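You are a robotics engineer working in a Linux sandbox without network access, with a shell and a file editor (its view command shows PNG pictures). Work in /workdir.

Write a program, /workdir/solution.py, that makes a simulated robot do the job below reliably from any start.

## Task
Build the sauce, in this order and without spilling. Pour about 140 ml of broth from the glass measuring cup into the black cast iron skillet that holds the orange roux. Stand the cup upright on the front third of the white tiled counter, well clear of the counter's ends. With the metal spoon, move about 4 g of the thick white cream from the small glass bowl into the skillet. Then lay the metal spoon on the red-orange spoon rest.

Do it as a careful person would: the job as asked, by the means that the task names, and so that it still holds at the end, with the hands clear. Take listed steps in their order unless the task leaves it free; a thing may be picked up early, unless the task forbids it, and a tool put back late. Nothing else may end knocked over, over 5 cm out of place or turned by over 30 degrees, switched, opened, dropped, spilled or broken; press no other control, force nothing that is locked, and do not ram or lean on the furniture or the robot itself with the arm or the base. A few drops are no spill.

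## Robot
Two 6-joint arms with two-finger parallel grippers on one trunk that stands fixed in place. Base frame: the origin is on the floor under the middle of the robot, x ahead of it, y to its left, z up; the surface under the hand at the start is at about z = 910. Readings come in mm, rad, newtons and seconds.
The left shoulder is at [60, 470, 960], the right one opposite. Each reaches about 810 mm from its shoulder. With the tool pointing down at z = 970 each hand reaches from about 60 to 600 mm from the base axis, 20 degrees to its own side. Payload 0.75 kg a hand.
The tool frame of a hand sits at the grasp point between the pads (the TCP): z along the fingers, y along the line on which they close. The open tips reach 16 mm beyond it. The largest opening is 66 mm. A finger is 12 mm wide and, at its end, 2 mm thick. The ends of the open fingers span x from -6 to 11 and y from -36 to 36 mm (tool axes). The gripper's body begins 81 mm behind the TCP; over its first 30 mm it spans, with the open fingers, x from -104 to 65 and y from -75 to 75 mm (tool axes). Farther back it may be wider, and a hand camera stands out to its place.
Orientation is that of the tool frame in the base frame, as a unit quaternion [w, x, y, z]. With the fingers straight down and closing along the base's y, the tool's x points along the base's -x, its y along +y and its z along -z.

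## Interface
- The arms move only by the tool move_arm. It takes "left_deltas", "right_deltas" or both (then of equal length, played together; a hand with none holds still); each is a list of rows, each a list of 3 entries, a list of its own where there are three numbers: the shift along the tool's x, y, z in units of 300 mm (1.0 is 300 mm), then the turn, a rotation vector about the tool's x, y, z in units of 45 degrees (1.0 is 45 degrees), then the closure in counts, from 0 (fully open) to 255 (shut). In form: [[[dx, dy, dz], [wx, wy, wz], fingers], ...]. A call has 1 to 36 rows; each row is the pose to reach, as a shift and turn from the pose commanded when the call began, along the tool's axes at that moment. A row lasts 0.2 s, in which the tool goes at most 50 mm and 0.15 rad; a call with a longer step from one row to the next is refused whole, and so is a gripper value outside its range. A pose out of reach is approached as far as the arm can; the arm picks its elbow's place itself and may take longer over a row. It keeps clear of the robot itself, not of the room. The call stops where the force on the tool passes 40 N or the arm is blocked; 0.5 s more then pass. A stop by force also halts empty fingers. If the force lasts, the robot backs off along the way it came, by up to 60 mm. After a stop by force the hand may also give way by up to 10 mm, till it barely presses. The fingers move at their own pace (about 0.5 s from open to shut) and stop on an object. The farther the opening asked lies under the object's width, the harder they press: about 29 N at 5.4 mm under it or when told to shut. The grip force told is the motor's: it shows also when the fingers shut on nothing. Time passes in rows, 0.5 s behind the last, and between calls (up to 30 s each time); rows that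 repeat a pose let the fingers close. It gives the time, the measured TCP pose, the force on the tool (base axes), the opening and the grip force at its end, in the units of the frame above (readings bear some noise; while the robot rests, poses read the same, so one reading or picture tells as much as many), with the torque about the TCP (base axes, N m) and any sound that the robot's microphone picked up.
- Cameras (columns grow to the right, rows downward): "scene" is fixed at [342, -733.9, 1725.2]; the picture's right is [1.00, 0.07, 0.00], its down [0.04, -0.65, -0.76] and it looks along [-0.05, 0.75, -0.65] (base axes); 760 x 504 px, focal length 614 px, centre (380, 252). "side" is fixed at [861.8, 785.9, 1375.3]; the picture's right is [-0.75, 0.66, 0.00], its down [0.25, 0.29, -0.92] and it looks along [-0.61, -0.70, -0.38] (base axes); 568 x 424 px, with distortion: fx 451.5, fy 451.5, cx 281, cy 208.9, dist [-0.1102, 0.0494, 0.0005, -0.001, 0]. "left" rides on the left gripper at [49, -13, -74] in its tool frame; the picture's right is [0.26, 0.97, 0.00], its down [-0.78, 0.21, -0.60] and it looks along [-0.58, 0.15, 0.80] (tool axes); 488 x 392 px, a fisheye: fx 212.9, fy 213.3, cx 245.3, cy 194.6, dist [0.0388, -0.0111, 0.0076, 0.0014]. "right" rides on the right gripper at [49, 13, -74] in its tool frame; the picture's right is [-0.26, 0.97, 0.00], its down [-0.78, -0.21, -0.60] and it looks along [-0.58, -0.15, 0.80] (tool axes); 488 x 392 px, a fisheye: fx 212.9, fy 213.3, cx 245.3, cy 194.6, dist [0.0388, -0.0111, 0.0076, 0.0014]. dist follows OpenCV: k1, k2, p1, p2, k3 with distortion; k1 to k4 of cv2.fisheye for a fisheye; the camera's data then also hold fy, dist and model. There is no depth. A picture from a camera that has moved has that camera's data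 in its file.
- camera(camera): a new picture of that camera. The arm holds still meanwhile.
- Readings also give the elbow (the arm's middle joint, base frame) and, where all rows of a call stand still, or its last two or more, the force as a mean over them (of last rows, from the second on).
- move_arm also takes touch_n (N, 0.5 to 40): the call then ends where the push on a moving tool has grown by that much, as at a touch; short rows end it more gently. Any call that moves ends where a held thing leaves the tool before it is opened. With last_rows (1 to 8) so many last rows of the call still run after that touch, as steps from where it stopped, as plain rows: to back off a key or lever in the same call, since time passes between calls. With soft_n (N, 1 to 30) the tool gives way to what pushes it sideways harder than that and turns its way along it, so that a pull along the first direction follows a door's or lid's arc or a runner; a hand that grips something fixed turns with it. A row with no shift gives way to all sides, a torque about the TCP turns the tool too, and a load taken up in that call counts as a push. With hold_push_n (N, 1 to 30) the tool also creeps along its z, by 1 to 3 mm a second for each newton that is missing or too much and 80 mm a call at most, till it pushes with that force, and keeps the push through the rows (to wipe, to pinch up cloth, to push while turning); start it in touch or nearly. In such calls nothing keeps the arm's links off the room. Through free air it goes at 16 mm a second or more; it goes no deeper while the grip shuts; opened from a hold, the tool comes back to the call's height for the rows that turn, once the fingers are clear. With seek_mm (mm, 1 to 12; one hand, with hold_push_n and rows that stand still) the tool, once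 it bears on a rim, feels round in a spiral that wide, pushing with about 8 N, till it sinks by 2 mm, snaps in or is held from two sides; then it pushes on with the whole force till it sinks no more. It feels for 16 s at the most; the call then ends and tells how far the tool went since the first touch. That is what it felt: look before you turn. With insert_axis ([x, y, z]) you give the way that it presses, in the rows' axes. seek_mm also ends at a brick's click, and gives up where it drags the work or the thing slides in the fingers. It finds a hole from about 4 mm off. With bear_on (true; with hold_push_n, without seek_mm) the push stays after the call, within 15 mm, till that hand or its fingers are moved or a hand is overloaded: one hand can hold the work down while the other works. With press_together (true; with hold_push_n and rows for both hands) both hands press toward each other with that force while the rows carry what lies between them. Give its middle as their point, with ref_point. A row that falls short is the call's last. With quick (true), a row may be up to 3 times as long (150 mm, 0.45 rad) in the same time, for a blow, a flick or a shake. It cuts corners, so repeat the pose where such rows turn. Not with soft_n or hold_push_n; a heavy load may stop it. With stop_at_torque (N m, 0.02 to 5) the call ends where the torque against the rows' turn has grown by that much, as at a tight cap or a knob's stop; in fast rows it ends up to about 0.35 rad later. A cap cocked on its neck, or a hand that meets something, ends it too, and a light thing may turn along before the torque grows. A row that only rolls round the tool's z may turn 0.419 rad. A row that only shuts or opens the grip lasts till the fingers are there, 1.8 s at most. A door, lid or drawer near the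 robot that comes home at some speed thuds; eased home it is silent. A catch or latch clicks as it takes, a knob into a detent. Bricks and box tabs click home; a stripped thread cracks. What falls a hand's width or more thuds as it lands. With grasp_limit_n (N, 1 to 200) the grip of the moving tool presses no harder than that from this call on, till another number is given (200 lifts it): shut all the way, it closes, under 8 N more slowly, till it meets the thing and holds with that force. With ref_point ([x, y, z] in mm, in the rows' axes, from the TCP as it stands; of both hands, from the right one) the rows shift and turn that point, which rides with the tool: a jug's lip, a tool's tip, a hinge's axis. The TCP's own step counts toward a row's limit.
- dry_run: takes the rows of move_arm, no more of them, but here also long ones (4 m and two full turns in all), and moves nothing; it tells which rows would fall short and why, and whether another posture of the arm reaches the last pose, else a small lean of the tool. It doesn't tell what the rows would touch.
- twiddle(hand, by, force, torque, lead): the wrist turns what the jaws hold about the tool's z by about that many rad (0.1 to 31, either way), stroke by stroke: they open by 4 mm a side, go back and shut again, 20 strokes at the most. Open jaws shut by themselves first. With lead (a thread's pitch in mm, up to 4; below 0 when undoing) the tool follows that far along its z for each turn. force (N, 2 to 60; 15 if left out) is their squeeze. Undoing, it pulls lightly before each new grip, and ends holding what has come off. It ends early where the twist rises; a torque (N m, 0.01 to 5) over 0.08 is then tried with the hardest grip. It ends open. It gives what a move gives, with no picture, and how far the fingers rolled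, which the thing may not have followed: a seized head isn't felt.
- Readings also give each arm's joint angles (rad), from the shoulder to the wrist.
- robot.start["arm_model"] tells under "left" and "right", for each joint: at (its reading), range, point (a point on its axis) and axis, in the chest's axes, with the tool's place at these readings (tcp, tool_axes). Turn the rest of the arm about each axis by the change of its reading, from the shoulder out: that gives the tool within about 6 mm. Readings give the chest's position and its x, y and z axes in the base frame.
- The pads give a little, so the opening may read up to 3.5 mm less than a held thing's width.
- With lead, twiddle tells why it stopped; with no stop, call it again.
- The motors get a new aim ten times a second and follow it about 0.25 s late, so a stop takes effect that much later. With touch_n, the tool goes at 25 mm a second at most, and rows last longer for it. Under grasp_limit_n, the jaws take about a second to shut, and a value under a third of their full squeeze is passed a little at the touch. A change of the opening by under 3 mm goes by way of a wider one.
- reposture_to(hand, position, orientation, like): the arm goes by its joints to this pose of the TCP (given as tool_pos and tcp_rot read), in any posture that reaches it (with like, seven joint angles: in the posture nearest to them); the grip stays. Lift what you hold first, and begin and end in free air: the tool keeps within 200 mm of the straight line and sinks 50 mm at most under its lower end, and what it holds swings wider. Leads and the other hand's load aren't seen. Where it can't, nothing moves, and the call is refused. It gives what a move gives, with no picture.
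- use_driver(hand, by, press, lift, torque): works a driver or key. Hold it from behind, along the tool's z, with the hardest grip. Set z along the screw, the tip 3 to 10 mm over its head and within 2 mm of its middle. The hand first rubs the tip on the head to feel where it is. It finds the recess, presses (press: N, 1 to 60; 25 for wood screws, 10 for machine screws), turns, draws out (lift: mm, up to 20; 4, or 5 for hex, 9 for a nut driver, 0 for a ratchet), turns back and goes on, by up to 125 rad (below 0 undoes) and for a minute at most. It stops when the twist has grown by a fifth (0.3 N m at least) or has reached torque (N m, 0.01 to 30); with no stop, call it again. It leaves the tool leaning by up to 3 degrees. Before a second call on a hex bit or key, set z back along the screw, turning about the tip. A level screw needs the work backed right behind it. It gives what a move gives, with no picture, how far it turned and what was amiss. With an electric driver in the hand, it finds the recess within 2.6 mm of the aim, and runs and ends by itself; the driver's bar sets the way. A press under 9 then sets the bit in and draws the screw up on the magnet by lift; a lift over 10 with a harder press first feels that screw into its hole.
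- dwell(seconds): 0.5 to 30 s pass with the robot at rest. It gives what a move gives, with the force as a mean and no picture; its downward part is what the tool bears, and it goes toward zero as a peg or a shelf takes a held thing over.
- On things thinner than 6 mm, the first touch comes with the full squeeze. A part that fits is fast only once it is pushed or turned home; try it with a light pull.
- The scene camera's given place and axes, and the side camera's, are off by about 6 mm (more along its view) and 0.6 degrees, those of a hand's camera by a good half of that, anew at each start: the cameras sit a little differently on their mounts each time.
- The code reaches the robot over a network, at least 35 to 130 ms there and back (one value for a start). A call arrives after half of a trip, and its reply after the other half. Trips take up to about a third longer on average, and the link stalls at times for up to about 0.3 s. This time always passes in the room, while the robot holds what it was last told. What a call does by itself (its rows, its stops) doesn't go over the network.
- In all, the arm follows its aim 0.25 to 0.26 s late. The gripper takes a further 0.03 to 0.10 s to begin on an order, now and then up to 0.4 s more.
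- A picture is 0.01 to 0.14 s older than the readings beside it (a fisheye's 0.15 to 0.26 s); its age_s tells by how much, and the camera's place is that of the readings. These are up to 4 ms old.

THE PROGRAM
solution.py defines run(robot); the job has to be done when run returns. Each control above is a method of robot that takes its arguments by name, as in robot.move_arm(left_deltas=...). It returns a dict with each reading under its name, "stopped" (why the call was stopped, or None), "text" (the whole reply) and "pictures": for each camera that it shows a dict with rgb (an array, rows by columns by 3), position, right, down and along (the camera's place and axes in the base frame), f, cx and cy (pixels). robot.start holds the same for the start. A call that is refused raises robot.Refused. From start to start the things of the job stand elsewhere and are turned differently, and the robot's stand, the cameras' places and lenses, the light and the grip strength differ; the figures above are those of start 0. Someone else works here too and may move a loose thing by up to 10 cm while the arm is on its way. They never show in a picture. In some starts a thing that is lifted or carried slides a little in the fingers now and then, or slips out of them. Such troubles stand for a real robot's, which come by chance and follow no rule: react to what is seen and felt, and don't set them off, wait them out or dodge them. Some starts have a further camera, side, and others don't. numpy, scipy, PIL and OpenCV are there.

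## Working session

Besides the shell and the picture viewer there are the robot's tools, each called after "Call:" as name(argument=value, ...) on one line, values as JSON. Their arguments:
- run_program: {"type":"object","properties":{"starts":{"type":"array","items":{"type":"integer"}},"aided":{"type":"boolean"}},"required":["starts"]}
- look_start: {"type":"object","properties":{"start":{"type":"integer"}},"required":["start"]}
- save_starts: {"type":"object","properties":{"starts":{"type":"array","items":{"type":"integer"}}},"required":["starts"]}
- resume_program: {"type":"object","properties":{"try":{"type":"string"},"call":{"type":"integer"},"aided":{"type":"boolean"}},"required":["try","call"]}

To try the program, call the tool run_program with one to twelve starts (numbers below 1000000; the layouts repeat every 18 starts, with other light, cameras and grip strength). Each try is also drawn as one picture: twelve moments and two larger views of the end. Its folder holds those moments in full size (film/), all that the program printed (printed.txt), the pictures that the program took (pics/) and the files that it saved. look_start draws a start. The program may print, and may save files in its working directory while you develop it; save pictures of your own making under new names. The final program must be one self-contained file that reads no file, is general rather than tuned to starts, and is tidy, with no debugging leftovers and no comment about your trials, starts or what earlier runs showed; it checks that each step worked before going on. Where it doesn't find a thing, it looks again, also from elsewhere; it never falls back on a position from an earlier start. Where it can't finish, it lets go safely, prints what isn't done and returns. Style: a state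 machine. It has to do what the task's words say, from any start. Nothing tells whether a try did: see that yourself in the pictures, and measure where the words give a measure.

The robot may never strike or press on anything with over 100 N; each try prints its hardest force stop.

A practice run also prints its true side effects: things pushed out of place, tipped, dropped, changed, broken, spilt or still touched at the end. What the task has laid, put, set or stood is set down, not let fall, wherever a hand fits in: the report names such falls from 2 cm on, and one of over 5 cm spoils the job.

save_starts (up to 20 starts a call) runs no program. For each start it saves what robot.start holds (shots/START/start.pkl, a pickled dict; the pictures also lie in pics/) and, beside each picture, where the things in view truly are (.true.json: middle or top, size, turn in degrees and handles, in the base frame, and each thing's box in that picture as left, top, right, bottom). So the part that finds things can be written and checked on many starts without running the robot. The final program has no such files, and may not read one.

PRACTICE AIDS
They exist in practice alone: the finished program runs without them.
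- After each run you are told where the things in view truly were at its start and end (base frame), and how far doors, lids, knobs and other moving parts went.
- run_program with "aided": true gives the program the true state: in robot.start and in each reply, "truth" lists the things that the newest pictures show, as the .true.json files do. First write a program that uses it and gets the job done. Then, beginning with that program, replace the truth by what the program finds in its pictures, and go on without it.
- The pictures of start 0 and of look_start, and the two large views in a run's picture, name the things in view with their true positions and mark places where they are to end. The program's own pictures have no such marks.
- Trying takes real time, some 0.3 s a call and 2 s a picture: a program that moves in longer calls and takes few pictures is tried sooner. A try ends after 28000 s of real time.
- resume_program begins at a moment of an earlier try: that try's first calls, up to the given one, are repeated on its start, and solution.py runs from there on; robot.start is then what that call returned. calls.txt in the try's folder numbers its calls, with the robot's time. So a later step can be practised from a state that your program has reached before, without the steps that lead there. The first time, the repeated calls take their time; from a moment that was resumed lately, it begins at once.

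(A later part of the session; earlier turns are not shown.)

```bash
cd /workdir; cat src/g_job.py
```

```text
# ---------------------------------------------------------------- the job

SURVEY = [((370, 420, 1150), -10, 86, 0), ((350, 260, 1150), 20, 45, 50), ((350, 140, 1150), -30, 84, -20),
          ((350, 130, 1150), -100, 48, -120), ((400, 290, 1150), -30, 42, -160), ((360, 330, 1150), -20, 90, -100)]
SURVEY_SHIFTS = [(0, 0, 0), (-40, 70, 10), (10, -25, -20)]
CUP_SLIDE = ([0.6, 0.3, 0.6, 1.5, 1.5, 0.3], [3, 1, 8, 4, 6, 1])
SPOON_SLIDE = ([1.2, 0.5, 0.8, 0.7, 1.5, 2], [5, 1, 2, 1.5, 8, 4])
TRIES = 4


class Job:
    """The state machine: each state does one step, checks it, and returns the next state."""

    def __init__(self, robot):
        self.robot = robot
        self.right, self.left = Arm(robot, "right"), Arm(robot, "left")
        self.cup = self.pan = self.watched_pan = self.spoon = self.bowl = self.rest = self.cup_place = None
        self.cup_hold = self.spoon_hold = None
        self.level, self.first_level, self.lip_error, self.lip_setback = 70.0, None, 0.0, 0.0
        self.dip_depth, self.load, self.cream = 9.0, 0.0, 0.0
        self.undone = ["the broth is not poured", "the cup is not stood at the front of the counter",
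                       "the cream is not in the skillet", "the spoon is not on its rest"]

    def run(self):
        state, failures = self.find_spoon, Counter()
        while state is not None:
            try:
                state = state()
            except (Trouble, self.robot.Refused) as trouble:
                print(f"{state.__name__}: {trouble}")
                failures[state.__name__] += 1
                resume = self.let_go()
                state = resume if failures[state.__name__] < TRIES else None
        print("Not done: " + "; ".join(self.undone) + "." if self.undone else "The sauce is built.")

    def let_go(self):
        """Puts down what a hand holds, clears the hand, and tells from which state the job can go on."""
        for _ in range(3):
            try:
                (self.put_spoon_back if self.cup_done() else self.put_cup_down)()
                break
            except (Trouble, self.robot.Refused) as trouble:
                print(f"while letting go: {trouble}")
        return self.find_spoon if self.cup_done() or self.spoon is None else self.find_cup

    # ------------------------------------------------------------ looking and moving

    def park(self, arm):
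        arm.swing(Pose([280, arm.chain.shoulder[1], 1160], tool_axes(0, 90)))

    def rise(self, arm):
        if arm.goal().pos[2] < COUNTER_Z + 120:
            arm.go(arm.goal() @ Pose([0, 0, -60]))
        arm.grip = OPEN
        arm.go(arm.goal().shifted(max(0, COUNTER_Z + 220 - arm.goal().pos[2]) * UP))

    def survey(self, arm, *shapes):
        """Views of the counter on the arm's side, and the things in them; if one is missing, from elsewhere."""
        side = np.sign(arm.chain.shoulder[1])
        self.park(self.left if arm is self.right else self.right)
        for shift in SURVEY_SHIFTS:
            views = []
            for place, yaw, pitch, roll in SURVEY:
                arm.swing(Pose(np.add(place, shift) * [1, side, 1], tool_axes(side * yaw, pitch, side * roll)))
                views.append(arm.look())
            try:
                if not arm.calibrated:
                    arm.calibrate(views)
                return views, *(self.find(shape, views) for shape in shapes)
            except Trouble as trouble:
                print(f"survey: {trouble}")
        raise Trouble(f"looking again on the {arm.side} has not helped")

    @staticmethod
    def find(shape, views, guess=None, enough=0.6):
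        best = max((shape.sight(view, guess, enough) for view in views), key=lambda sighting: sighting.sureness)
        if best.sureness < SURE:
            raise Trouble(f"the {shape.name} is not seen")
        return best.pose

    @staticmethod
    def hover(arm, place, short, height, pitch):
        """Brings the camera, uppermost on the hand, to a height over a place or so far short of it."""
        yaw = bearing(place - arm.chain.shoulder)
        eye = place - short * heading(yaw) + height * UP
        arm.swing(Pose.placing(arm.mount.pos, eye, tool_axes(yaw + np.copysign(20, arm.aim[5]), pitch, 180)), 0.7)

    @staticmethod
    def within_wrist_range(arm, poses_at):
        """The least turn away from the ideal heading at which the wrist reaches all of some poses on one side."""
        for swerve in sorted(range(-16, 17), key=abs):
            solutions = [arm.solve(pose, 0.07) for pose in poses_at(swerve)]
            if all(angles is not None for angles in solutions) and np.ptp([q[5] for q in solutions]) < 2:
                return swerve
        raise Trouble(f"it is out of the {arm.side} arm's reach")

    # ------------------------------------------------------------ the broth

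    def poured(self):
        return cup_volume(self.first_level) - cup_volume(self.level)

    def broth_missing(self):
        return self.poured() < BROTH_ML - 7

    def cup_done(self):
        return len(self.undone) <= 2

    def find_cup(self):
        views, self.pan, self.cup = self.survey(self.right, PAN, cup_shape(self.level))
        if self.cup_place is None:
            self.cup_place = place_for_cup(views, self.cup, self.pan)
        return self.check_pan

    def check_pan(self):
        """Looks at the skillet with both hands; the left one stays, to watch it while the cup hides it."""
        self.hover(self.right, self.pan.pos, 120, 270, 50)
        self.hover(self.left, self.pan.pos, 150, 290, 48)
        self.pan = self.find(PAN, [self.right.look()], self.pan)
        self.watched_pan = self.find(PAN, [self.left.look()], self.pan)
        dbg('pan', self.pan.pos, self.watched_pan.pos)
        return self.check_cup

    def check_cup(self):
        """Looks straight down on the standing cup, to see what is left to do with it."""
        for _ in range(3):
            self.hover(self.right, self.cup.pos, 0, 255, 72)
            view = self.right.look()
            self.cup = self.find(cup_shape(self.level), [view], self.cup)
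            if apart(self.cup.pos, view.pose.pos) < 25:
                break
        self.cup, self.level = measure_standing_cup(view, self.cup, self.level)
        self.first_level = self.first_level or self.level
        if self.poured() < BROTH_ML - 14 or apart(self.cup.pos, self.cup_place) > 50:
            return self.take_cup
        print(f"{self.poured():.0f} ml of broth are poured, and the cup stands upright.")
        self.undone = self.undone[-2:]
        self.park(self.right)
        return self.take_spoon

    def take_cup(self):
        arm, shape = self.right, cup_shape(self.level)

        def grasp(swerve, back=0.0):
            return self.cup @ Pose.about(CUP_BAR, attitude(swerve)) @ CUP_GRASP @ Pose([0, 0, -back])

        swerve = self.within_wrist_range(arm, lambda turned: [grasp(turned), grasp(turned, 100)])
        if abs(arm.solve(grasp(swerve, 100))[5] - arm.aim[5]) > 1:
            arm.swing(grasp(swerve, 100).shifted(100 * UP))
        for back, grip in ((100, OPEN), (50, AJAR)):
            arm.grip = grip
            arm.go(grasp(swerve, back))
            arm.settle(3)
            seen = shape.sight(arm.look(), self.cup, 0.4)
            dbg('before', seen.sureness, seen.pose.pos - self.cup.pos, swerve)
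            if seen.sureness < 0.35 or apart(seen.pose.pos, self.cup.pos) > 12:
                self.cup = seen.pose if seen.sureness > SURE else self.cup
                self.rise(arm)
                return self.check_cup
            self.cup = standing(seen.pose.pos, self.cup.yaw)
        for push in (8, 13, 18):
            arm.go(grasp(swerve).shifted(push * heading(self.cup.yaw)), step=10, learn=False)
            arm.set_grip(SHUT, 5)
            if 2.5 < arm.width() <= 4.9:
                break
            arm.set_grip(AJAR)
        else:
            raise Trouble("the cup's handle does not come to lie behind the pads")
        hold = (Pose.about(CUP_BAR, attitude(swerve)) @ CUP_GRASP).inverse()
        seen, level, support = measure_held_cup(arm.look(), hold, self.level, 0.2, [2, 1, 2, 3, 0.4, 0.3])
        dbg('held', support, seen.inverse()(FINGERTIP), level)
        self.cup_hold = seen if support > SURE else hold
        self.cup = standing((arm.goal() @ self.cup_hold).pos, (arm.goal() @ self.cup_hold).yaw)
        self.carry_cup(self.cup.pos + 30 * UP, self.cup.yaw, step=10)
        self.watch_cup()
        self.carry_cup(self.cup.pos + 80 * UP, self.cup.yaw, step=20)
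        return self.pour if self.broth_missing() else self.stand_cup

    def carry_cup(self, place, yaw, **options):
        self.right.go(Pose(place, attitude(yaw)) @ self.cup_hold.inverse(), **options)

    def watch_cup(self, level=None):
        """Looks at the held cup and notes how far it has slid; gives the broth's level, if one is expected."""
        view = self.right.look()
        if self.right.width() < 1.5:
            raise Trouble("the cup has slipped out of the fingers")
        for spread in CUP_SLIDE:
            hold, seen, support = measure_held_cup(view, self.cup_hold, level or self.level, 5 if level else 0.3, spread)
            dbg('watch', support, self.right.width(), hold.inverse()(FINGERTIP), (view.tool @ hold).pitch, (CUP_GRASP @ hold).pitch, level, seen)
            if support > SURE:
                self.cup_hold = hold
                return seen
        return level

    def watch_pan(self):
        """Takes note if the skillet has been moved since the left hand last saw it."""
        view = self.left.look().without((self.right.pose() @ self.cup_hold)(CUP_BODY))
        before, self.watched_pan = self.watched_pan, self.find(PAN, [view], self.watched_pan)
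        shift = (self.watched_pan.pos - before.pos) * [1, 1, 0]
        dbg('pan shift', shift)
        self.pan = self.pan.shifted(shift)
        return np.linalg.norm(shift) > 8

    def cup_heading(self, place):
        return bearing(place - self.right.chain.shoulder) + np.copysign(13, self.right.aim[5])

    def pouring(self, tilt):
        """The tool's pose with the cup's lip over the skillet and its foot clear of the skillet's rim and handle."""
        yaw, angle = self.cup_heading(self.pan.pos), np.radians(tilt)
        lip = self.pan.pos - self.lip_setback * heading(yaw) + (64 + 96 * np.cos(angle) - 19 * np.sin(angle)) * UP
        return Pose.placing(CUP_LIP, lip, attitude(yaw, tilt)) @ self.cup_hold.inverse()

    def bring_cup_over_pan(self):
        """Holds the cup upright, with its lip as near to the skillet's middle as the wrist can pour from."""
        for _ in range(3):
            for self.lip_setback in range(55, 101, 5):
                if self.right.solve(self.pouring(52), 0.02) is not None:
                    break
            dbg('setback', self.lip_setback)
            self.right.go(self.pouring(0).shifted(8 * UP), step=25)
            if not self.watch_pan():
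                return
        raise Trouble("the skillet does not stay where it was seen")

    def tip_cup(self, tilt, rate, hold=1):
        """Tips the cup to a tilt, at about so many degrees a second."""
        start = (self.right.goal() @ self.cup_hold).pitch
        rows = int(abs(tilt - start) / rate * 5) + 2
        self.right.trace([self.pouring(start + (tilt - start) * t) for t in ease(rows)], hold=hold)

    def pour(self):
        """Pours a little less than is wanted, sees how much that was, and tops it up."""
        for short in (20, 0, 0):
            self.bring_cup_over_pan()
            self.tip_cup(tilt_holding(cup_volume(self.level)) + self.lip_error - 5, 12)
            self.watch_cup()
            self.tip_cup(tilt_holding(cup_volume(self.first_level) - BROTH_ML + short) + self.lip_error, 5, hold=12)
            reached = (self.right.pose() @ self.cup_hold).pitch
            self.level = min(self.level, cup_level(held_volume(reached - self.lip_error)))
            self.watch_cup(self.level)
            dbg('tilted', reached, self.level)
            self.tip_cup(0, 14, hold=6)
            self.level = self.watch_cup(self.level)
            self.lip_error = float(np.clip(reached - tilt_holding(cup_volume(self.level)), -6, 6))
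            dbg('upright', self.level, self.poured(), self.lip_error)
            if not self.broth_missing():
                break
        return self.stand_cup

    def stand_cup(self):
        if apart(self.cup_place, self.pan.pos) < 200:
            self.cup_place[1] = self.pan.pos[1] - 200
        self.cup = standing(self.cup_place)
        self.put_cup_down()
        return self.check_cup

    def put_cup_down(self):
        """Sets the held cup upright at the place of self.cup, and takes the hand off it."""
        arm = self.right
        if self.cup_hold is not None and arm.width() > 1.5:
            if (arm.goal() @ self.cup_hold).pitch > 12:
                self.tip_cup(0, 14)
            place, yaw = self.cup.pos, self.cup_heading(self.cup.pos)
            self.carry_cup(place + 80 * UP, yaw, step=25)
            self.carry_cup(place + 30 * UP, yaw, step=20)
            self.watch_cup()
            self.carry_cup(place + 12 * UP, yaw, step=12)
            with suppress(Trouble):
                self.carry_cup(place - 4 * UP, yaw, step=6, learn=False)
            self.cup = standing(place, yaw)
        self.cup_hold = None
        if arm.grip == SHUT:
            arm.set_grip(AJAR)
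            arm.go(arm.goal() @ Pose([0, 0, -50]), step=20)
        self.rise(arm)

    # ------------------------------------------------------------ the cream

    def cream_missing(self):
        return self.cream < 0.7 * CREAM_G

    def find_spoon(self):
        _, self.spoon, self.rest, self.bowl = self.survey(self.left, SPOON, REST, BOWL)
        return self.take_spoon if self.cup_done() else self.find_cup

    def at_spoon(self, spoon, height, grasp=SPOON_GRASP):
        """The tool's pose for a spoon that lies so, or above it, turned as little as the wrist needs."""
        def poses_at(swerve):
            tool = spoon @ Pose.about(SPOON_PINCH, attitude(swerve)) @ grasp
            return [tool, tool.shifted(130 * UP)]

        return poses_at(self.within_wrist_range(self.left, poses_at))[0].shifted(height * UP)

    def move_left(self, goal, **options):
        """Goes straight where the wrist's range allows it, and else round by the joints, high up."""
        arm = self.left
        end = arm.solve(goal)
        if end is None or abs(end[5] - arm.aim[5]) > 0.8 or arm.goal().angle_to(goal) > 0.8:
            top = COUNTER_Z + 160
            arm.go(arm.goal().shifted(max(0, top - arm.goal().pos[2]) * UP))
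            arm.swing(goal.shifted(max(0, top - goal.pos[2]) * UP), 0.7)
        arm.go(goal, **options)

    def take_spoon(self):
        arm, heights = self.left, [130, 45, 16]
        for _ in range(10):
            arm.grip = OPEN if len(heights) == 3 else AJAR
            self.move_left(self.at_spoon(self.spoon, heights[0]))
            arm.settle(4 if len(heights) > 1 else 1.5)
            before, self.spoon = self.spoon, self.find(SPOON, [arm.look()], self.spoon)
            if apart(before.pos, self.spoon.pos) > 20 or before.angle_to(self.spoon) > 0.2:
                arm.go(arm.goal().shifted((130 - heights[0]) * UP))
                heights = [130, 45, 16]
            elif len(heights) > 1:
                heights.pop(0)
            else:
                break
        else:
            raise Trouble("the spoon does not stay where it was seen")
        arm.go(self.at_spoon(self.spoon, 0), step=8)
        arm.settle(1.2)
        arm.set_grip(SHUT, 4)
        self.spoon_hold = SPOON_GRASP.inverse()
        away = np.zeros(3)
        if self.bowl is not None and apart(self.spoon(SPOON_DISH), self.bowl.pos) < 100:
            away = 25 * unit((self.spoon(SPOON_DISH) - self.bowl.pos) * [1, 1, 0])
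        arm.go(arm.goal().shifted(18 * UP + away), step=12)
        self.watch_spoon()
        arm.go(arm.goal().shifted(100 * UP))
        return self.scoop if self.cream_missing() else self.lay_spoon

    def watch_spoon(self):
        """Looks at the held spoon and notes how far it has slid; gives the view, and the view without the spoon."""
        view = self.left.look()
        if self.left.width() < 0.8:
            raise Trouble("the spoon is not in the fingers")
        for spread in SPOON_SLIDE:
            hold, support = measure_held_spoon(view, self.spoon_hold, spread)
            if support > 0.65:
                break
        dbg('spoon', support, self.left.width(), (SPOON_GRASP @ hold)(SPOON_TIP), (SPOON_GRASP @ hold).pitch)
        if support < 0.4 or self.left.width() < 2.5:
            raise Trouble("the spoon has turned in the fingers")
        self.spoon_hold = hold
        return view, view.without(*[(view.tool @ hold)(outline.points) for outline in SPOON.outlines])

    def spooning(self, point, place, yaw, tilt, roll=0.0):
        """The tool's pose with a point of the spoon at a place."""
        return Pose.placing(point, place, attitude(yaw, tilt, roll)) @ self.spoon_hold.inverse()

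    def spoon_heading(self, place):
        return bearing(place - self.left.chain.shoulder) + 22

    def in_bowl(self, ahead, height, tilt):
        """The tool's pose with the spoon's tip so far beyond the bowl's middle and so high over the cream."""
        yaw = self.spoon_heading(self.bowl.pos)
        return self.spooning(SPOON_TIP, self.bowl.pos + ahead * heading(yaw) + (CREAM_Z + height) * UP, yaw, tilt)

    def dip(self, depth):
        """Dips the spoon and brings it out briskly, as the cream slides off a slow one."""
        arm = self.left
        arm.go(self.in_bowl(17, 16, 30), about=self.spoon_hold(SPOON_TIP))
        _, around = self.watch_spoon()
        seen = BOWL.fit(around, self.bowl, 0.25)
        dbg('bowl', seen.sureness, seen.pose.pos - self.bowl.pos)
        if seen.sureness < 0.35:
            arm.go(self.in_bowl(17, 110, 0), about=self.spoon_hold(SPOON_TIP))
            return
        self.bowl = seen.pose
        arm.go(self.in_bowl(17, 16, 30))
        arm.settle(1.0)
        arm.trace([self.in_bowl(17 + 3 * t, 16 - (16 + depth) * t, 30) for t in np.linspace(0, 1, 7)[1:]],
                  hold=2, learn=False)
        dbg('dip', depth, (arm.pose() @ self.spoon_hold)(SPOON_TIP)[2] - self.bowl.pos[2] - CREAM_Z)
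        arm.trace([self.in_bowl(26, 27 - depth, 14)] + [self.in_bowl(28, height, -5) for height in (40, 62, 84, 104)],
                  hold=0, learn=False, quick=True)
        arm.go(self.in_bowl(28, 114, -14), about=self.spoon_hold(SPOON_TIP), hold=5)

    def scoop(self):
        wanted = CREAM_G - self.cream
        self.move_left(self.in_bowl(28, 114, -14))
        for attempt in range(4):
            view, around = self.watch_spoon()
            before, self.bowl = self.bowl, self.find(BOWL, [around], self.bowl, 0.4)
            self.load = cream_on_spoon(view, self.spoon_hold)
            dbg('load', self.load)
            if attempt == 1 or attempt and abs(self.load - wanted) < 0.9:
                return self.drop_cream
            if attempt:
                self.dip_depth += float(np.clip(0.6 * (wanted - self.load), -2, 2))
            if apart(before.pos, self.bowl.pos) > 20:
                self.left.go(self.in_bowl(28, 114, -14))
            self.dip(self.dip_depth)
        raise Trouble("the spoon does not take up the right amount of cream")

    def over_pan(self, tilt, roll):
        place = self.pan.pos - 42 * unit((self.pan.pos - self.left.chain.shoulder) * [1, 1, 0]) + 115 * UP
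        return self.spooning(SPOON_DISH, place, self.spoon_heading(place) - 0.4 * roll, tilt, roll)

    def drop_cream(self):
        arm = self.left
        arm.go(self.over_pan(-8, 0), about=self.spoon_hold(SPOON_DISH))
        view, around = self.watch_spoon()
        self.pan = self.find(PAN, [around], self.pan, 0.3)
        self.load = cream_on_spoon(view, self.spoon_hold)
        dbg('load', self.load)
        for _ in range(3):
            arm.go(self.over_pan(0, 90), about=self.spoon_hold(SPOON_DISH), swivel=0.13, hold=16)
            arm.go(self.over_pan(-5, 0), about=self.spoon_hold(SPOON_DISH), swivel=0.13)
            view, _ = self.watch_spoon()
            if cream_on_spoon(view, self.spoon_hold) < 0.5:
                break
        else:
            raise Trouble("the cream does not leave the spoon")
        self.cream += max(self.load, 3)
        if self.cream_missing():
            return self.scoop
        print(f"{self.cream:.1f} g of cream are in the skillet.")
        self.undone = self.undone[-1:]
        return self.lay_spoon

    def lay_spoon(self):
        arm, heights = self.left, [130, 45]
        for _ in range(8):
            self.move_left(self.at_spoon(self.rest, heights[0], self.spoon_hold.inverse()))
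            _, around = self.watch_spoon()
            before, self.rest = self.rest, self.find(REST, [around], self.rest, 0.3)
            if apart(before.pos, self.rest.pos) > 25 or before.angle_to(self.rest) > 0.2:
                arm.go(arm.goal().shifted((130 - heights[0]) * UP))
                heights = [130, 45]
            elif len(heights) > 1:
                heights.pop(0)
            else:
                break
        else:
            raise Trouble("the spoon rest does not stay where it was seen")
        self.spoon = self.rest.shifted(4 * UP)
        self.put_spoon_back()
        return self.check_spoon

    def put_spoon_back(self):
        """Lays the held spoon at the pose of self.spoon, and takes the hand off it."""
        arm = self.left
        if self.spoon_hold is not None and arm.width() > 0.8:
            grasp = self.spoon_hold.inverse()
            if apart(arm.goal().pos, self.spoon.pos) > 50:
                self.move_left(self.at_spoon(self.spoon, 130, grasp))
            arm.go(self.at_spoon(self.spoon, 15, grasp), step=25)
            with suppress(Trouble):
                arm.go(self.at_spoon(self.spoon, -1, grasp), step=8, learn=False)
        self.spoon_hold = None
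        if arm.grip == SHUT:
            arm.set_grip(185)
            arm.go(arm.goal().shifted(30 * UP), step=15)
        arm.grip = OPEN
        arm.go(arm.goal().shifted(max(0, COUNTER_Z + 160 - arm.goal().pos[2]) * UP))

    def check_spoon(self):
        view = self.left.look()
        self.rest, self.spoon = self.find(REST, [view], self.rest), self.find(SPOON, [view], self.spoon)
        lying = self.rest.inverse() @ self.spoon
        if np.hypot(*lying.pos[:2]) > 25 or abs(lying.yaw) > 15:
            raise Trouble("the spoon does not lie on its rest")
        self.undone = []
        with suppress(Trouble):
            self.park(self.left)


def run(robot):
    Job(robot).run()
```

```bash
cd /workdir; cat src/z_rec.py src/z_res.py src/x3.py; cat dev/v.py dev/d.sh dev/ed.py dev/snap.py dev/t27.py
```

```text
# ================================================================ development wrapper
import pickle as _pickle, time as _time, traceback as _tb, inspect as _inspect
np.set_printoptions(suppress=True, linewidth=220, precision=2)
LOG = []
JOBS = []
_NAMES = ('measuring cup', 'spoon', 'prep bowl', 'spoon rest', 'cast iron skillet', 'front counter')
TRUTH = {}
_OUT = []
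_print = print
def dbg(*a):
    if not _OUT: _OUT.append(open('debug.txt', 'w'))
    _print(*[round(float(x), 2) if isinstance(x, (float, np.floating)) else x for x in a], file=_OUT[0], flush=True)
def print(*a):
    _print(*a); dbg('>>>', *a)
def _tag():
    f = _inspect.currentframe(); out = []
    while f:
        if isinstance(f.f_locals.get('self'), Job) and f.f_code.co_name not in ('run', '<lambda>'): out.append(f.f_code.co_name)
        f = f.f_back
    return '.'.join(out[::-1])
def _state():
    j = JOBS[0]; o = {}
    for k, v in j.__dict__.items():
        if isinstance(v, Pose): o[k] = (v.pos.copy(), v.rot.copy())
        elif isinstance(v, (float, np.floating, np.ndarray)): o[k] = v
    return o


class Recorder:
    def __init__(s, robot):
        s._r = robot; s.start = robot.start; s.Refused = robot.Refused; s.n = 0; s.note(robot.start)

    def note(s, r):
        for t in r.get('truth') or []:
            if t['name'] in _NAMES: TRUTH[t['name']] = t

    def __getattr__(s, name):
        def call(**kw):
            t = _time.time(); r = getattr(s._r, name)(**kw); s.n += 1; s.note(r)
            LOG.append(dict(kind=name, n=s.n, kw=kw, wall=_time.time() - t, tag=_tag(), r=dict(r)))
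            if name != 'camera':
                extra = [l for l in r['text'].split('\n') if not l.startswith(('time', 'left_', 'right_', 'chest', 'left joints', 'right joints'))]
                if extra: dbg('   #', s.n, extra)
            return r
        return call


_look, _follow, _grip, _init = Arm.look, Arm.follow, Arm.set_grip, Job.__init__
def _short(n):
    t = TRUTH.get(n)
    return t and (t['centre'], t['yaw'], t['tilt'], t['foot_top_z'][0])
def look(s, *a, **k):
    v = _look(s, *a, **k)
    LOG[-1].update(side=s.side, pos=v.pose.pos, rot=v.pose.rot, reading=s.reading(), offsets=s.offsets.copy(), mount=(s.mount.pos.copy(), s.mount.rot.copy()), truth=dict(TRUTH), width=s.width(), job=_state())
    dbg(f"   [pic {sum(e['kind']=='camera' for e in LOG)-1} call {LOG[-1]['n']} {s.side} {LOG[-1]['tag']}]", _short('spoon' if s.side == 'left' else 'measuring cup'))
    return v
def show(s):
    p, g = s.pose(), s.goal(); r = s.reply; e = LOG[-1]
    e.update(side=s.side, pos=p.pos, rot=p.rot, truth=dict(TRUTH))
    dbg(f"   #{e['n']} t={r['time']} w{e['wall']:.0f} {s.side[0]} {e['tag']} aim {np.round(g.pos,1)} err {np.round(p.pos-g.pos,1)} rot {np.round(np.degrees(turn_vector(p.rot@g.rot.T)),1)} F {r[s.side+'_force']} w {s.width()} q {np.round(s.aim,2)}", _short('spoon' if s.side == 'left' else 'measuring cup'))
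def follow(s, *a, **k):
    _follow(s, *a, **k); show(s)
def set_grip(s, *a, **k):
    _grip(s, *a, **k); show(s)
def init(s, robot):
    _init(s, robot); JOBS[:] = [s]
Arm.look, Arm.follow, Arm.set_grip, Job.__init__ = look, follow, set_grip, init
_run = run
def run(robot):
    t = _time.time()
    try:
        _run(Recorder(robot))
    except Exception:
        print(_tb.format_exc()[-900:])
    finally:
        _pickle.dump(LOG, open('log.pkl', 'wb')); _pickle.dump(dict(globals().get('START') or robot.start), open('start.pkl', 'wb'))
        _pickle.dump({a.side: (a.offsets, a.mount.pos, a.mount.rot) for a in (JOBS[0].left, JOBS[0].right)}, open('cal.pkl', 'wb'))
        print('wall', round(_time.time() - t), 'began', _time.strftime('%H:%M:%S', _time.gmtime(t)))


def resumed(robot):
    import glob
    S = [_pickle.load(open(f, 'rb')) for f in glob.glob('/workdir/dev/snaps/*.pkl')]
    import difflib
    s = max(S, key=lambda s: difflib.SequenceMatcher(None, s['text'][:700], robot.start['text'][:700]).ratio())
    print('snapshot', s['time'], robot.start.get('time'))
    dec = lambda v: Pose(v[1], v[2]) if isinstance(v, tuple) and len(v) == 3 and isinstance(v[0], str) and v[0] == 'POSE' else v
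    now, robot.start = robot.start, s['start']
    job = Job(robot)
    job.__dict__.update({k: dec(v) for k, v in s['job'].items()})
    for a in (job.left, job.right):
        o = dict(s['arms'][a.side]); a.chain.low, a.chain.high = o.pop('limits')
        a.__dict__.update({k: dec(v) for k, v in o.items()})
    TRUTH.update({k: v for k, v in s['truth'].items() if k in _NAMES})
    global START
    START = s['start']
    return job
def _run(robot):
    experiment(resumed(robot))


VARIANTS = [(60, 34), (60, 39), (60, 45), (57, 34), (57, 39), (57, 45), (54, 36), (54, 42), (54, 48), (51, 42), (51, 48)]
def experiment(self):
    arm = self.right
    def true_cup():
        t = TRUTH['measuring cup']; y = t['yaw'] + 180
        return standing(np.array(t['centre'][:2]) + 17 * heading(y)[:2], y)
    err = self.cup.pos - true_cup().pos
    print('err', err)
    first = True
    for pitch, z in VARIANTS:
        c = true_cup().shifted(err)
        G = Pose.placing(FINGERTIP, [-(37.5 + 0.108 * z + 5.3 * np.sin(np.radians(pitch))) + 6, 0, z], tool_axes(0, pitch, 180))
        grasp = lambda s, back=0: c @ Pose.about(CUP_BAR, attitude(s)) @ G @ Pose([0, 0, -back])
        for s in range(0, 30):
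            qs = [arm.solve(grasp(s, b), 0.05) for b in (0, 45)]
            if all(q is not None and q[5] > 0 for q in qs): break
        arm.grip = 130
        if first: arm.go(grasp(s, 100)); first = False
        arm.go(grasp(s, 45)); arm.settle(2)
        arm.go(grasp(s), step=12, learn=False)
        arm.grip = SHUT; arm.send([arm.commanded] * 6, grasp_limit_n=200)
        arm.look()
        out = [f'p{pitch} z{z} s{s} tip {np.round(true_cup().shifted(err).inverse()(arm.pose()(FINGERTIP)), 1)} w{arm.width()} F{arm.reply["right_gripper_force"]}']
        home = arm.goal()
        arm.go(home.shifted(28 * UP), step=10, learn=False)
        for limit in (200, 13, 8, 5, 3):
            arm.send([arm.commanded] * 4, grasp_limit_n=limit)
            t = TRUTH['measuring cup']
            out.append(f"{limit}:{t['tilt']}/{arm.width()}")
            if t['tilt'] >= 9: break
        print(' '.join(out))
        arm.go(home.shifted(-5 * heading(c.yaw)), step=10, learn=False)
        arm.grip = 130; arm.send([arm.commanded] * 4, grasp_limit_n=200)
        arm.go(arm.goal() @ Pose([0, 0, -45]))
import sys,glob,re,pickle,numpy as np,cv2,types
from PIL import Image
np.set_printoptions(suppress=True,linewidth=220,precision=2)
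def core(parts='a_base c_fit e_find b_arm d_cup f_spoon g_job'):
    m=types.ModuleType('core'); exec(compile(''.join(open(f'/workdir/src/{p}.py').read() for p in parts.split()),'core','exec'),m.__dict__); return m
def runs(spec):
    out=[]
    for s in spec.split(','):
        n,_,st=s.partition(':'); out+=sorted(glob.glob(f'/workdir/runs/{int(n):03d}_start{st or "*"}'),key=lambda d:int(d.split('start')[-1]))
    return out
def load(d): return pickle.load(open(d+'/log.pkl','rb'))
def pics(d,rx='.'):
    P=[e for e in load(d) if e['kind']=='camera']
    for i,e in enumerate(P): e['i']=i; e['pic']=e['r']['pictures'][e['kw']['camera']]; e['run']=d.split('/')[-1]
    return [e for e in P if re.search(rx,e['kw']['camera'][0]+':'+e['tag'])]
def label(im,t,c=(0,255,0)):
    im=np.ascontiguousarray(np.clip(im,0,255).astype(np.uint8))
    if im.ndim==2: im=np.dstack([im]*3)
    cv2.putText(im,t,(3,13),0,.45,c); return im
def tile(ims,cols,out='/workdir/dev/m1.png'):
    h=max(i.shape[0] for i in ims); w=max(i.shape[1] for i in ims)
    W=np.zeros((h*((len(ims)+cols-1)//cols),w*cols,3),np.uint8)
    for k,i in enumerate(ims): W[(k//cols)*h:(k//cols)*h+i.shape[0],(k%cols)*w:(k%cols)*w+i.shape[1]]=i
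    Image.fromarray(W).save(out)
if __name__=='__main__':
    ims=[]; sc=float(sys.argv[4])
    for d in runs(sys.argv[1]):
        for e in pics(d,sys.argv[2]):
            im=e['pic']['rgb']
            if len(sys.argv)>5: x0,y0,x1,y1=map(int,sys.argv[5:9]); im=im[y0:y1,x0:x1]
            ims.append(label(cv2.resize(im,None,fx=sc,fy=sc,interpolation=cv2.INTER_CUBIC if sc>1 else cv2.INTER_AREA),f"{e['run'].split('start')[-1]}/{e['i']} {e['tag']}"))
    tile(ims,int(sys.argv[3]))
def draw(edges,values,scale=2,box=None,t=''):
    v=edges[0].view; im=cv2.resize(np.clip(v.rgb,0,255).astype(np.uint8),None,fx=scale,fy=scale,interpolation=cv2.INTER_CUBIC)
    for e in edges:
        n,f,vis,w=e.search(values,2); p=e.pixels(values); near=np.abs(((p-f)*n).sum(1))<1.2
        for a,vi,ww,ne in zip(p,vis,w,near):
            if np.abs(a).max()<2000: cv2.circle(im,tuple(np.round(((a+.5)*scale-.5)*16).astype(int)),16,(0,200,0) if vi and ww>.5 and ne else (0,0,255) if vi else (255,0,255),-1,cv2.LINE_AA,4)
    if box is not None:
        x0,y0,x1,y1=[int(b*scale) for b in box]; im=im[max(y0,0):y1,max(x0,0):x1]
    return label(im,t,(0,160,0))
class _R: pass
def views(C,d,rx='.'):
    """calibrated views of a logged run"""
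    import os
    L=load(d); P=pics(d); s=int(d.split('start')[-1])
    r=_R(); r.start=pickle.load(open(d+'/start.pkl','rb')) if os.path.exists(d+'/start.pkl') else pickle.load(open(f'/workdir/shots/{s}/start.pkl','rb'))
    arms={h:C.Arm(r,h) for h in('left','right')}; out=[]
    def mk(e):
        a=arms[e['side']]; a.reply={e['side']+'_width':e['width']}; v=C.View(e['pic'],e['reading']); a.place(v); v.e=e; v.name=f"{s}/{e['i']} {e['tag']}"; v.arm=a; v.truth=e['truth']; return v
    f=d+'/cal.pkl'
    if os.path.exists(f):
        for h,(o,p,R) in pickle.load(open(f,'rb')).items(): arms[h].offsets=o; arms[h].mount=C.Pose(p,R)
    else:
        for h,a in arms.items():
            S=[mk(e) for e in P if e['side']==h and (e['tag'].lower()=='survey' or ('023_' in d and e['i'] in(10,11,18,19,23,26,28)))]
            if S:
                fm=C.fit_mount; C.fit_mount=lambda V,m:fm([v for v in V if v.e['tag'].lower()=='survey'],m); pl=a.place
                def place(v): a.reply={h+'_width':v.e['width']}; pl(v)
                a.place=place; a.calibrate(S); C.fit_mount=fm; a.place=pl
        pickle.dump({h:(a.offsets,a.mount.pos,a.mount.rot) for h,a in arms.items()},open(f,'wb'))
    return [mk(e) for e in P if re.search(rx,e['side'][0]+':'+e['tag'])]
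#!/bin/sh
# d.sh RUN START [regex]
grep -v 'survey\|rise' /workdir/runs/$(printf %03d $1)_start$2/debug.txt | sed 's/ q \[[^]]*\]//; s/rot \[[^]]*\]//; s/\.0\b//g; s/  */ /g' | grep -E "${3:-.}" | cut -c1-200
def sub(f,a,b,n=1):
    f='/workdir/src/'+f
    s=open(f).read(); assert s.count(a)>=1,(f,a); open(f,'w').write(s.replace(a,b) if n==0 else s.replace(a,b,n))
def between(f,a,b,new):
    f='/workdir/src/'+f
    s=open(f).read(); i=s.index(a); j=s.index(b,i); open(f,'w').write(s[:i]+new+s[j:])
"""snap.py RUN START CALL : job state after that call, for resume_program"""
import sys,os,pickle,types,numpy as np
run,st,call=int(sys.argv[1]),int(sys.argv[2]),int(sys.argv[3])
d=f'/workdir/runs/{run:03d}_start{st}'
src=open(d+'/solution.py').read().split('# ================================================================ development wrapper')[0]
m=types.ModuleType('old'); m.dbg=lambda *a:None; exec(compile(src,'old','exec'),m.__dict__)
L=pickle.load(open(d+'/log.pkl','rb'))
class Stop(BaseException): pass
class Rep:
    class Refused(Exception): pass
    def __init__(s): s.start=pickle.load(open(d+'/start.pkl','rb')); s.n=0
    def __getattr__(s,name):
        def f(**kw):
            if s.n==call: raise Stop
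            e=L[s.n]; assert e['kind']==name,(s.n,name,e['kind']); s.n+=1; return e['r']
        return f
r=Rep(); j=m.Job(r)
try: j.run()
except Stop: pass
def enc(v):
    return ('POSE',v.pos,v.rot) if isinstance(v,m.Pose) else v
out=dict(start=r.start,job={k:enc(v) for k,v in j.__dict__.items() if k not in('robot','left','right')},arms={})
for a in (j.left,j.right):
    o={k:enc(v) for k,v in a.__dict__.items() if k not in('robot','chain')}; o['aim']=a.reading()+a.offsets; o['limits']=(a.chain.low,a.chain.high); out['arms'][a.side]=o
T={}
for e in L[:call]:
    for t in e['r'].get('truth') or []: T[t['name']]=t
out['truth']=T; out['time']=[e['r']['time'] for e in L[:call] if 'time' in e['r']][-1]; out['text']=L[call-1]['r']['text']
os.makedirs('/workdir/dev/snaps',exist_ok=True)
pickle.dump(out,open(f"/workdir/dev/snaps/{run}_{st}_{call}.pkl",'wb')); print('saved',out['time'],L[call-1]['tag'],L[call-1]['kind'])
from v import *
import time
C=core()
NARROW,WIDE=[0.6, 0.3, 0.8, 1.5, 1.5, 0.3],[1.5,0.5,4,2,7,0.5]
def fit(v,hold,level,ls,spread,pivot):
    def held(x): return hold@C.Pose.about(pivot,C.attitude(*x[3:6]),x[:3])
    def state(x): return v.tool@held(x),x[6],x[7:]
    f=C.Fit([C.broth_edge(v,state),C.bead_edge(v,state)],[0,0,0,0,0,0,level,0,0],[*spread,ls,.015,.015])
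    return held(f.values),f.values[6],np.sqrt(np.prod(f.support)),f.merit(f.values)
for d in runs(sys.argv[1]):
    V=[v for v in views(C,d,'r:(take_cup$|.*watch_cup)') if v.e['width']<8]
    G=C.Pose.placing(C.FINGERTIP, [-45.8, 0, 34], C.tool_axes(0, 60 if '026' in d else 51, 180))
    hold=None; 
    for v in V[:12]:
        j=v.e['job']
        if v.e['tag']=='take_cup':
            level=j['level']; poured=False
            hold,_,s,_=fit(v,G.inverse(),level,.2,[2,1,2,3,.4,.3],C.CUP_BAR); print(v.name,round(s,2),hold.inverse()(C.FINGERTIP)); continue
        tilt=(v.tool@hold).pitch
        if tilt>44: poured=True; level=min(level,C.cup_level(C.held_volume(tilt+1.5)))
        ls=3 if poured else .3
        t0=time.time()
        a=fit(v,hold,level,ls,NARROW,C.CUP_BAR); t1=time.time()-t0; b=fit(v,hold,level,ls,WIDE,np.array([-50,0,45.]))
        print('  ',v.name[:12].ljust(12),'true',v.truth['measuring cup']['tilt'],'w',v.e['width'],f'prior {tilt:.1f} L{level:.1f}',*[f"| {(v.tool@h).pitch:5.1f} L{l:.1f} s{s:.2f} m{m:.0f} {h.inverse()(C.FINGERTIP).round(0)}" for h,l,s,m in(a,b)],round(t1,2))
        c=b if b[3]>a[3]+6 else a
        if c[2]>.45 and not(poured and tilt<20 and 'pour' in v.e['tag']): hold=c[0]; level=c[1] if poured else level
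```

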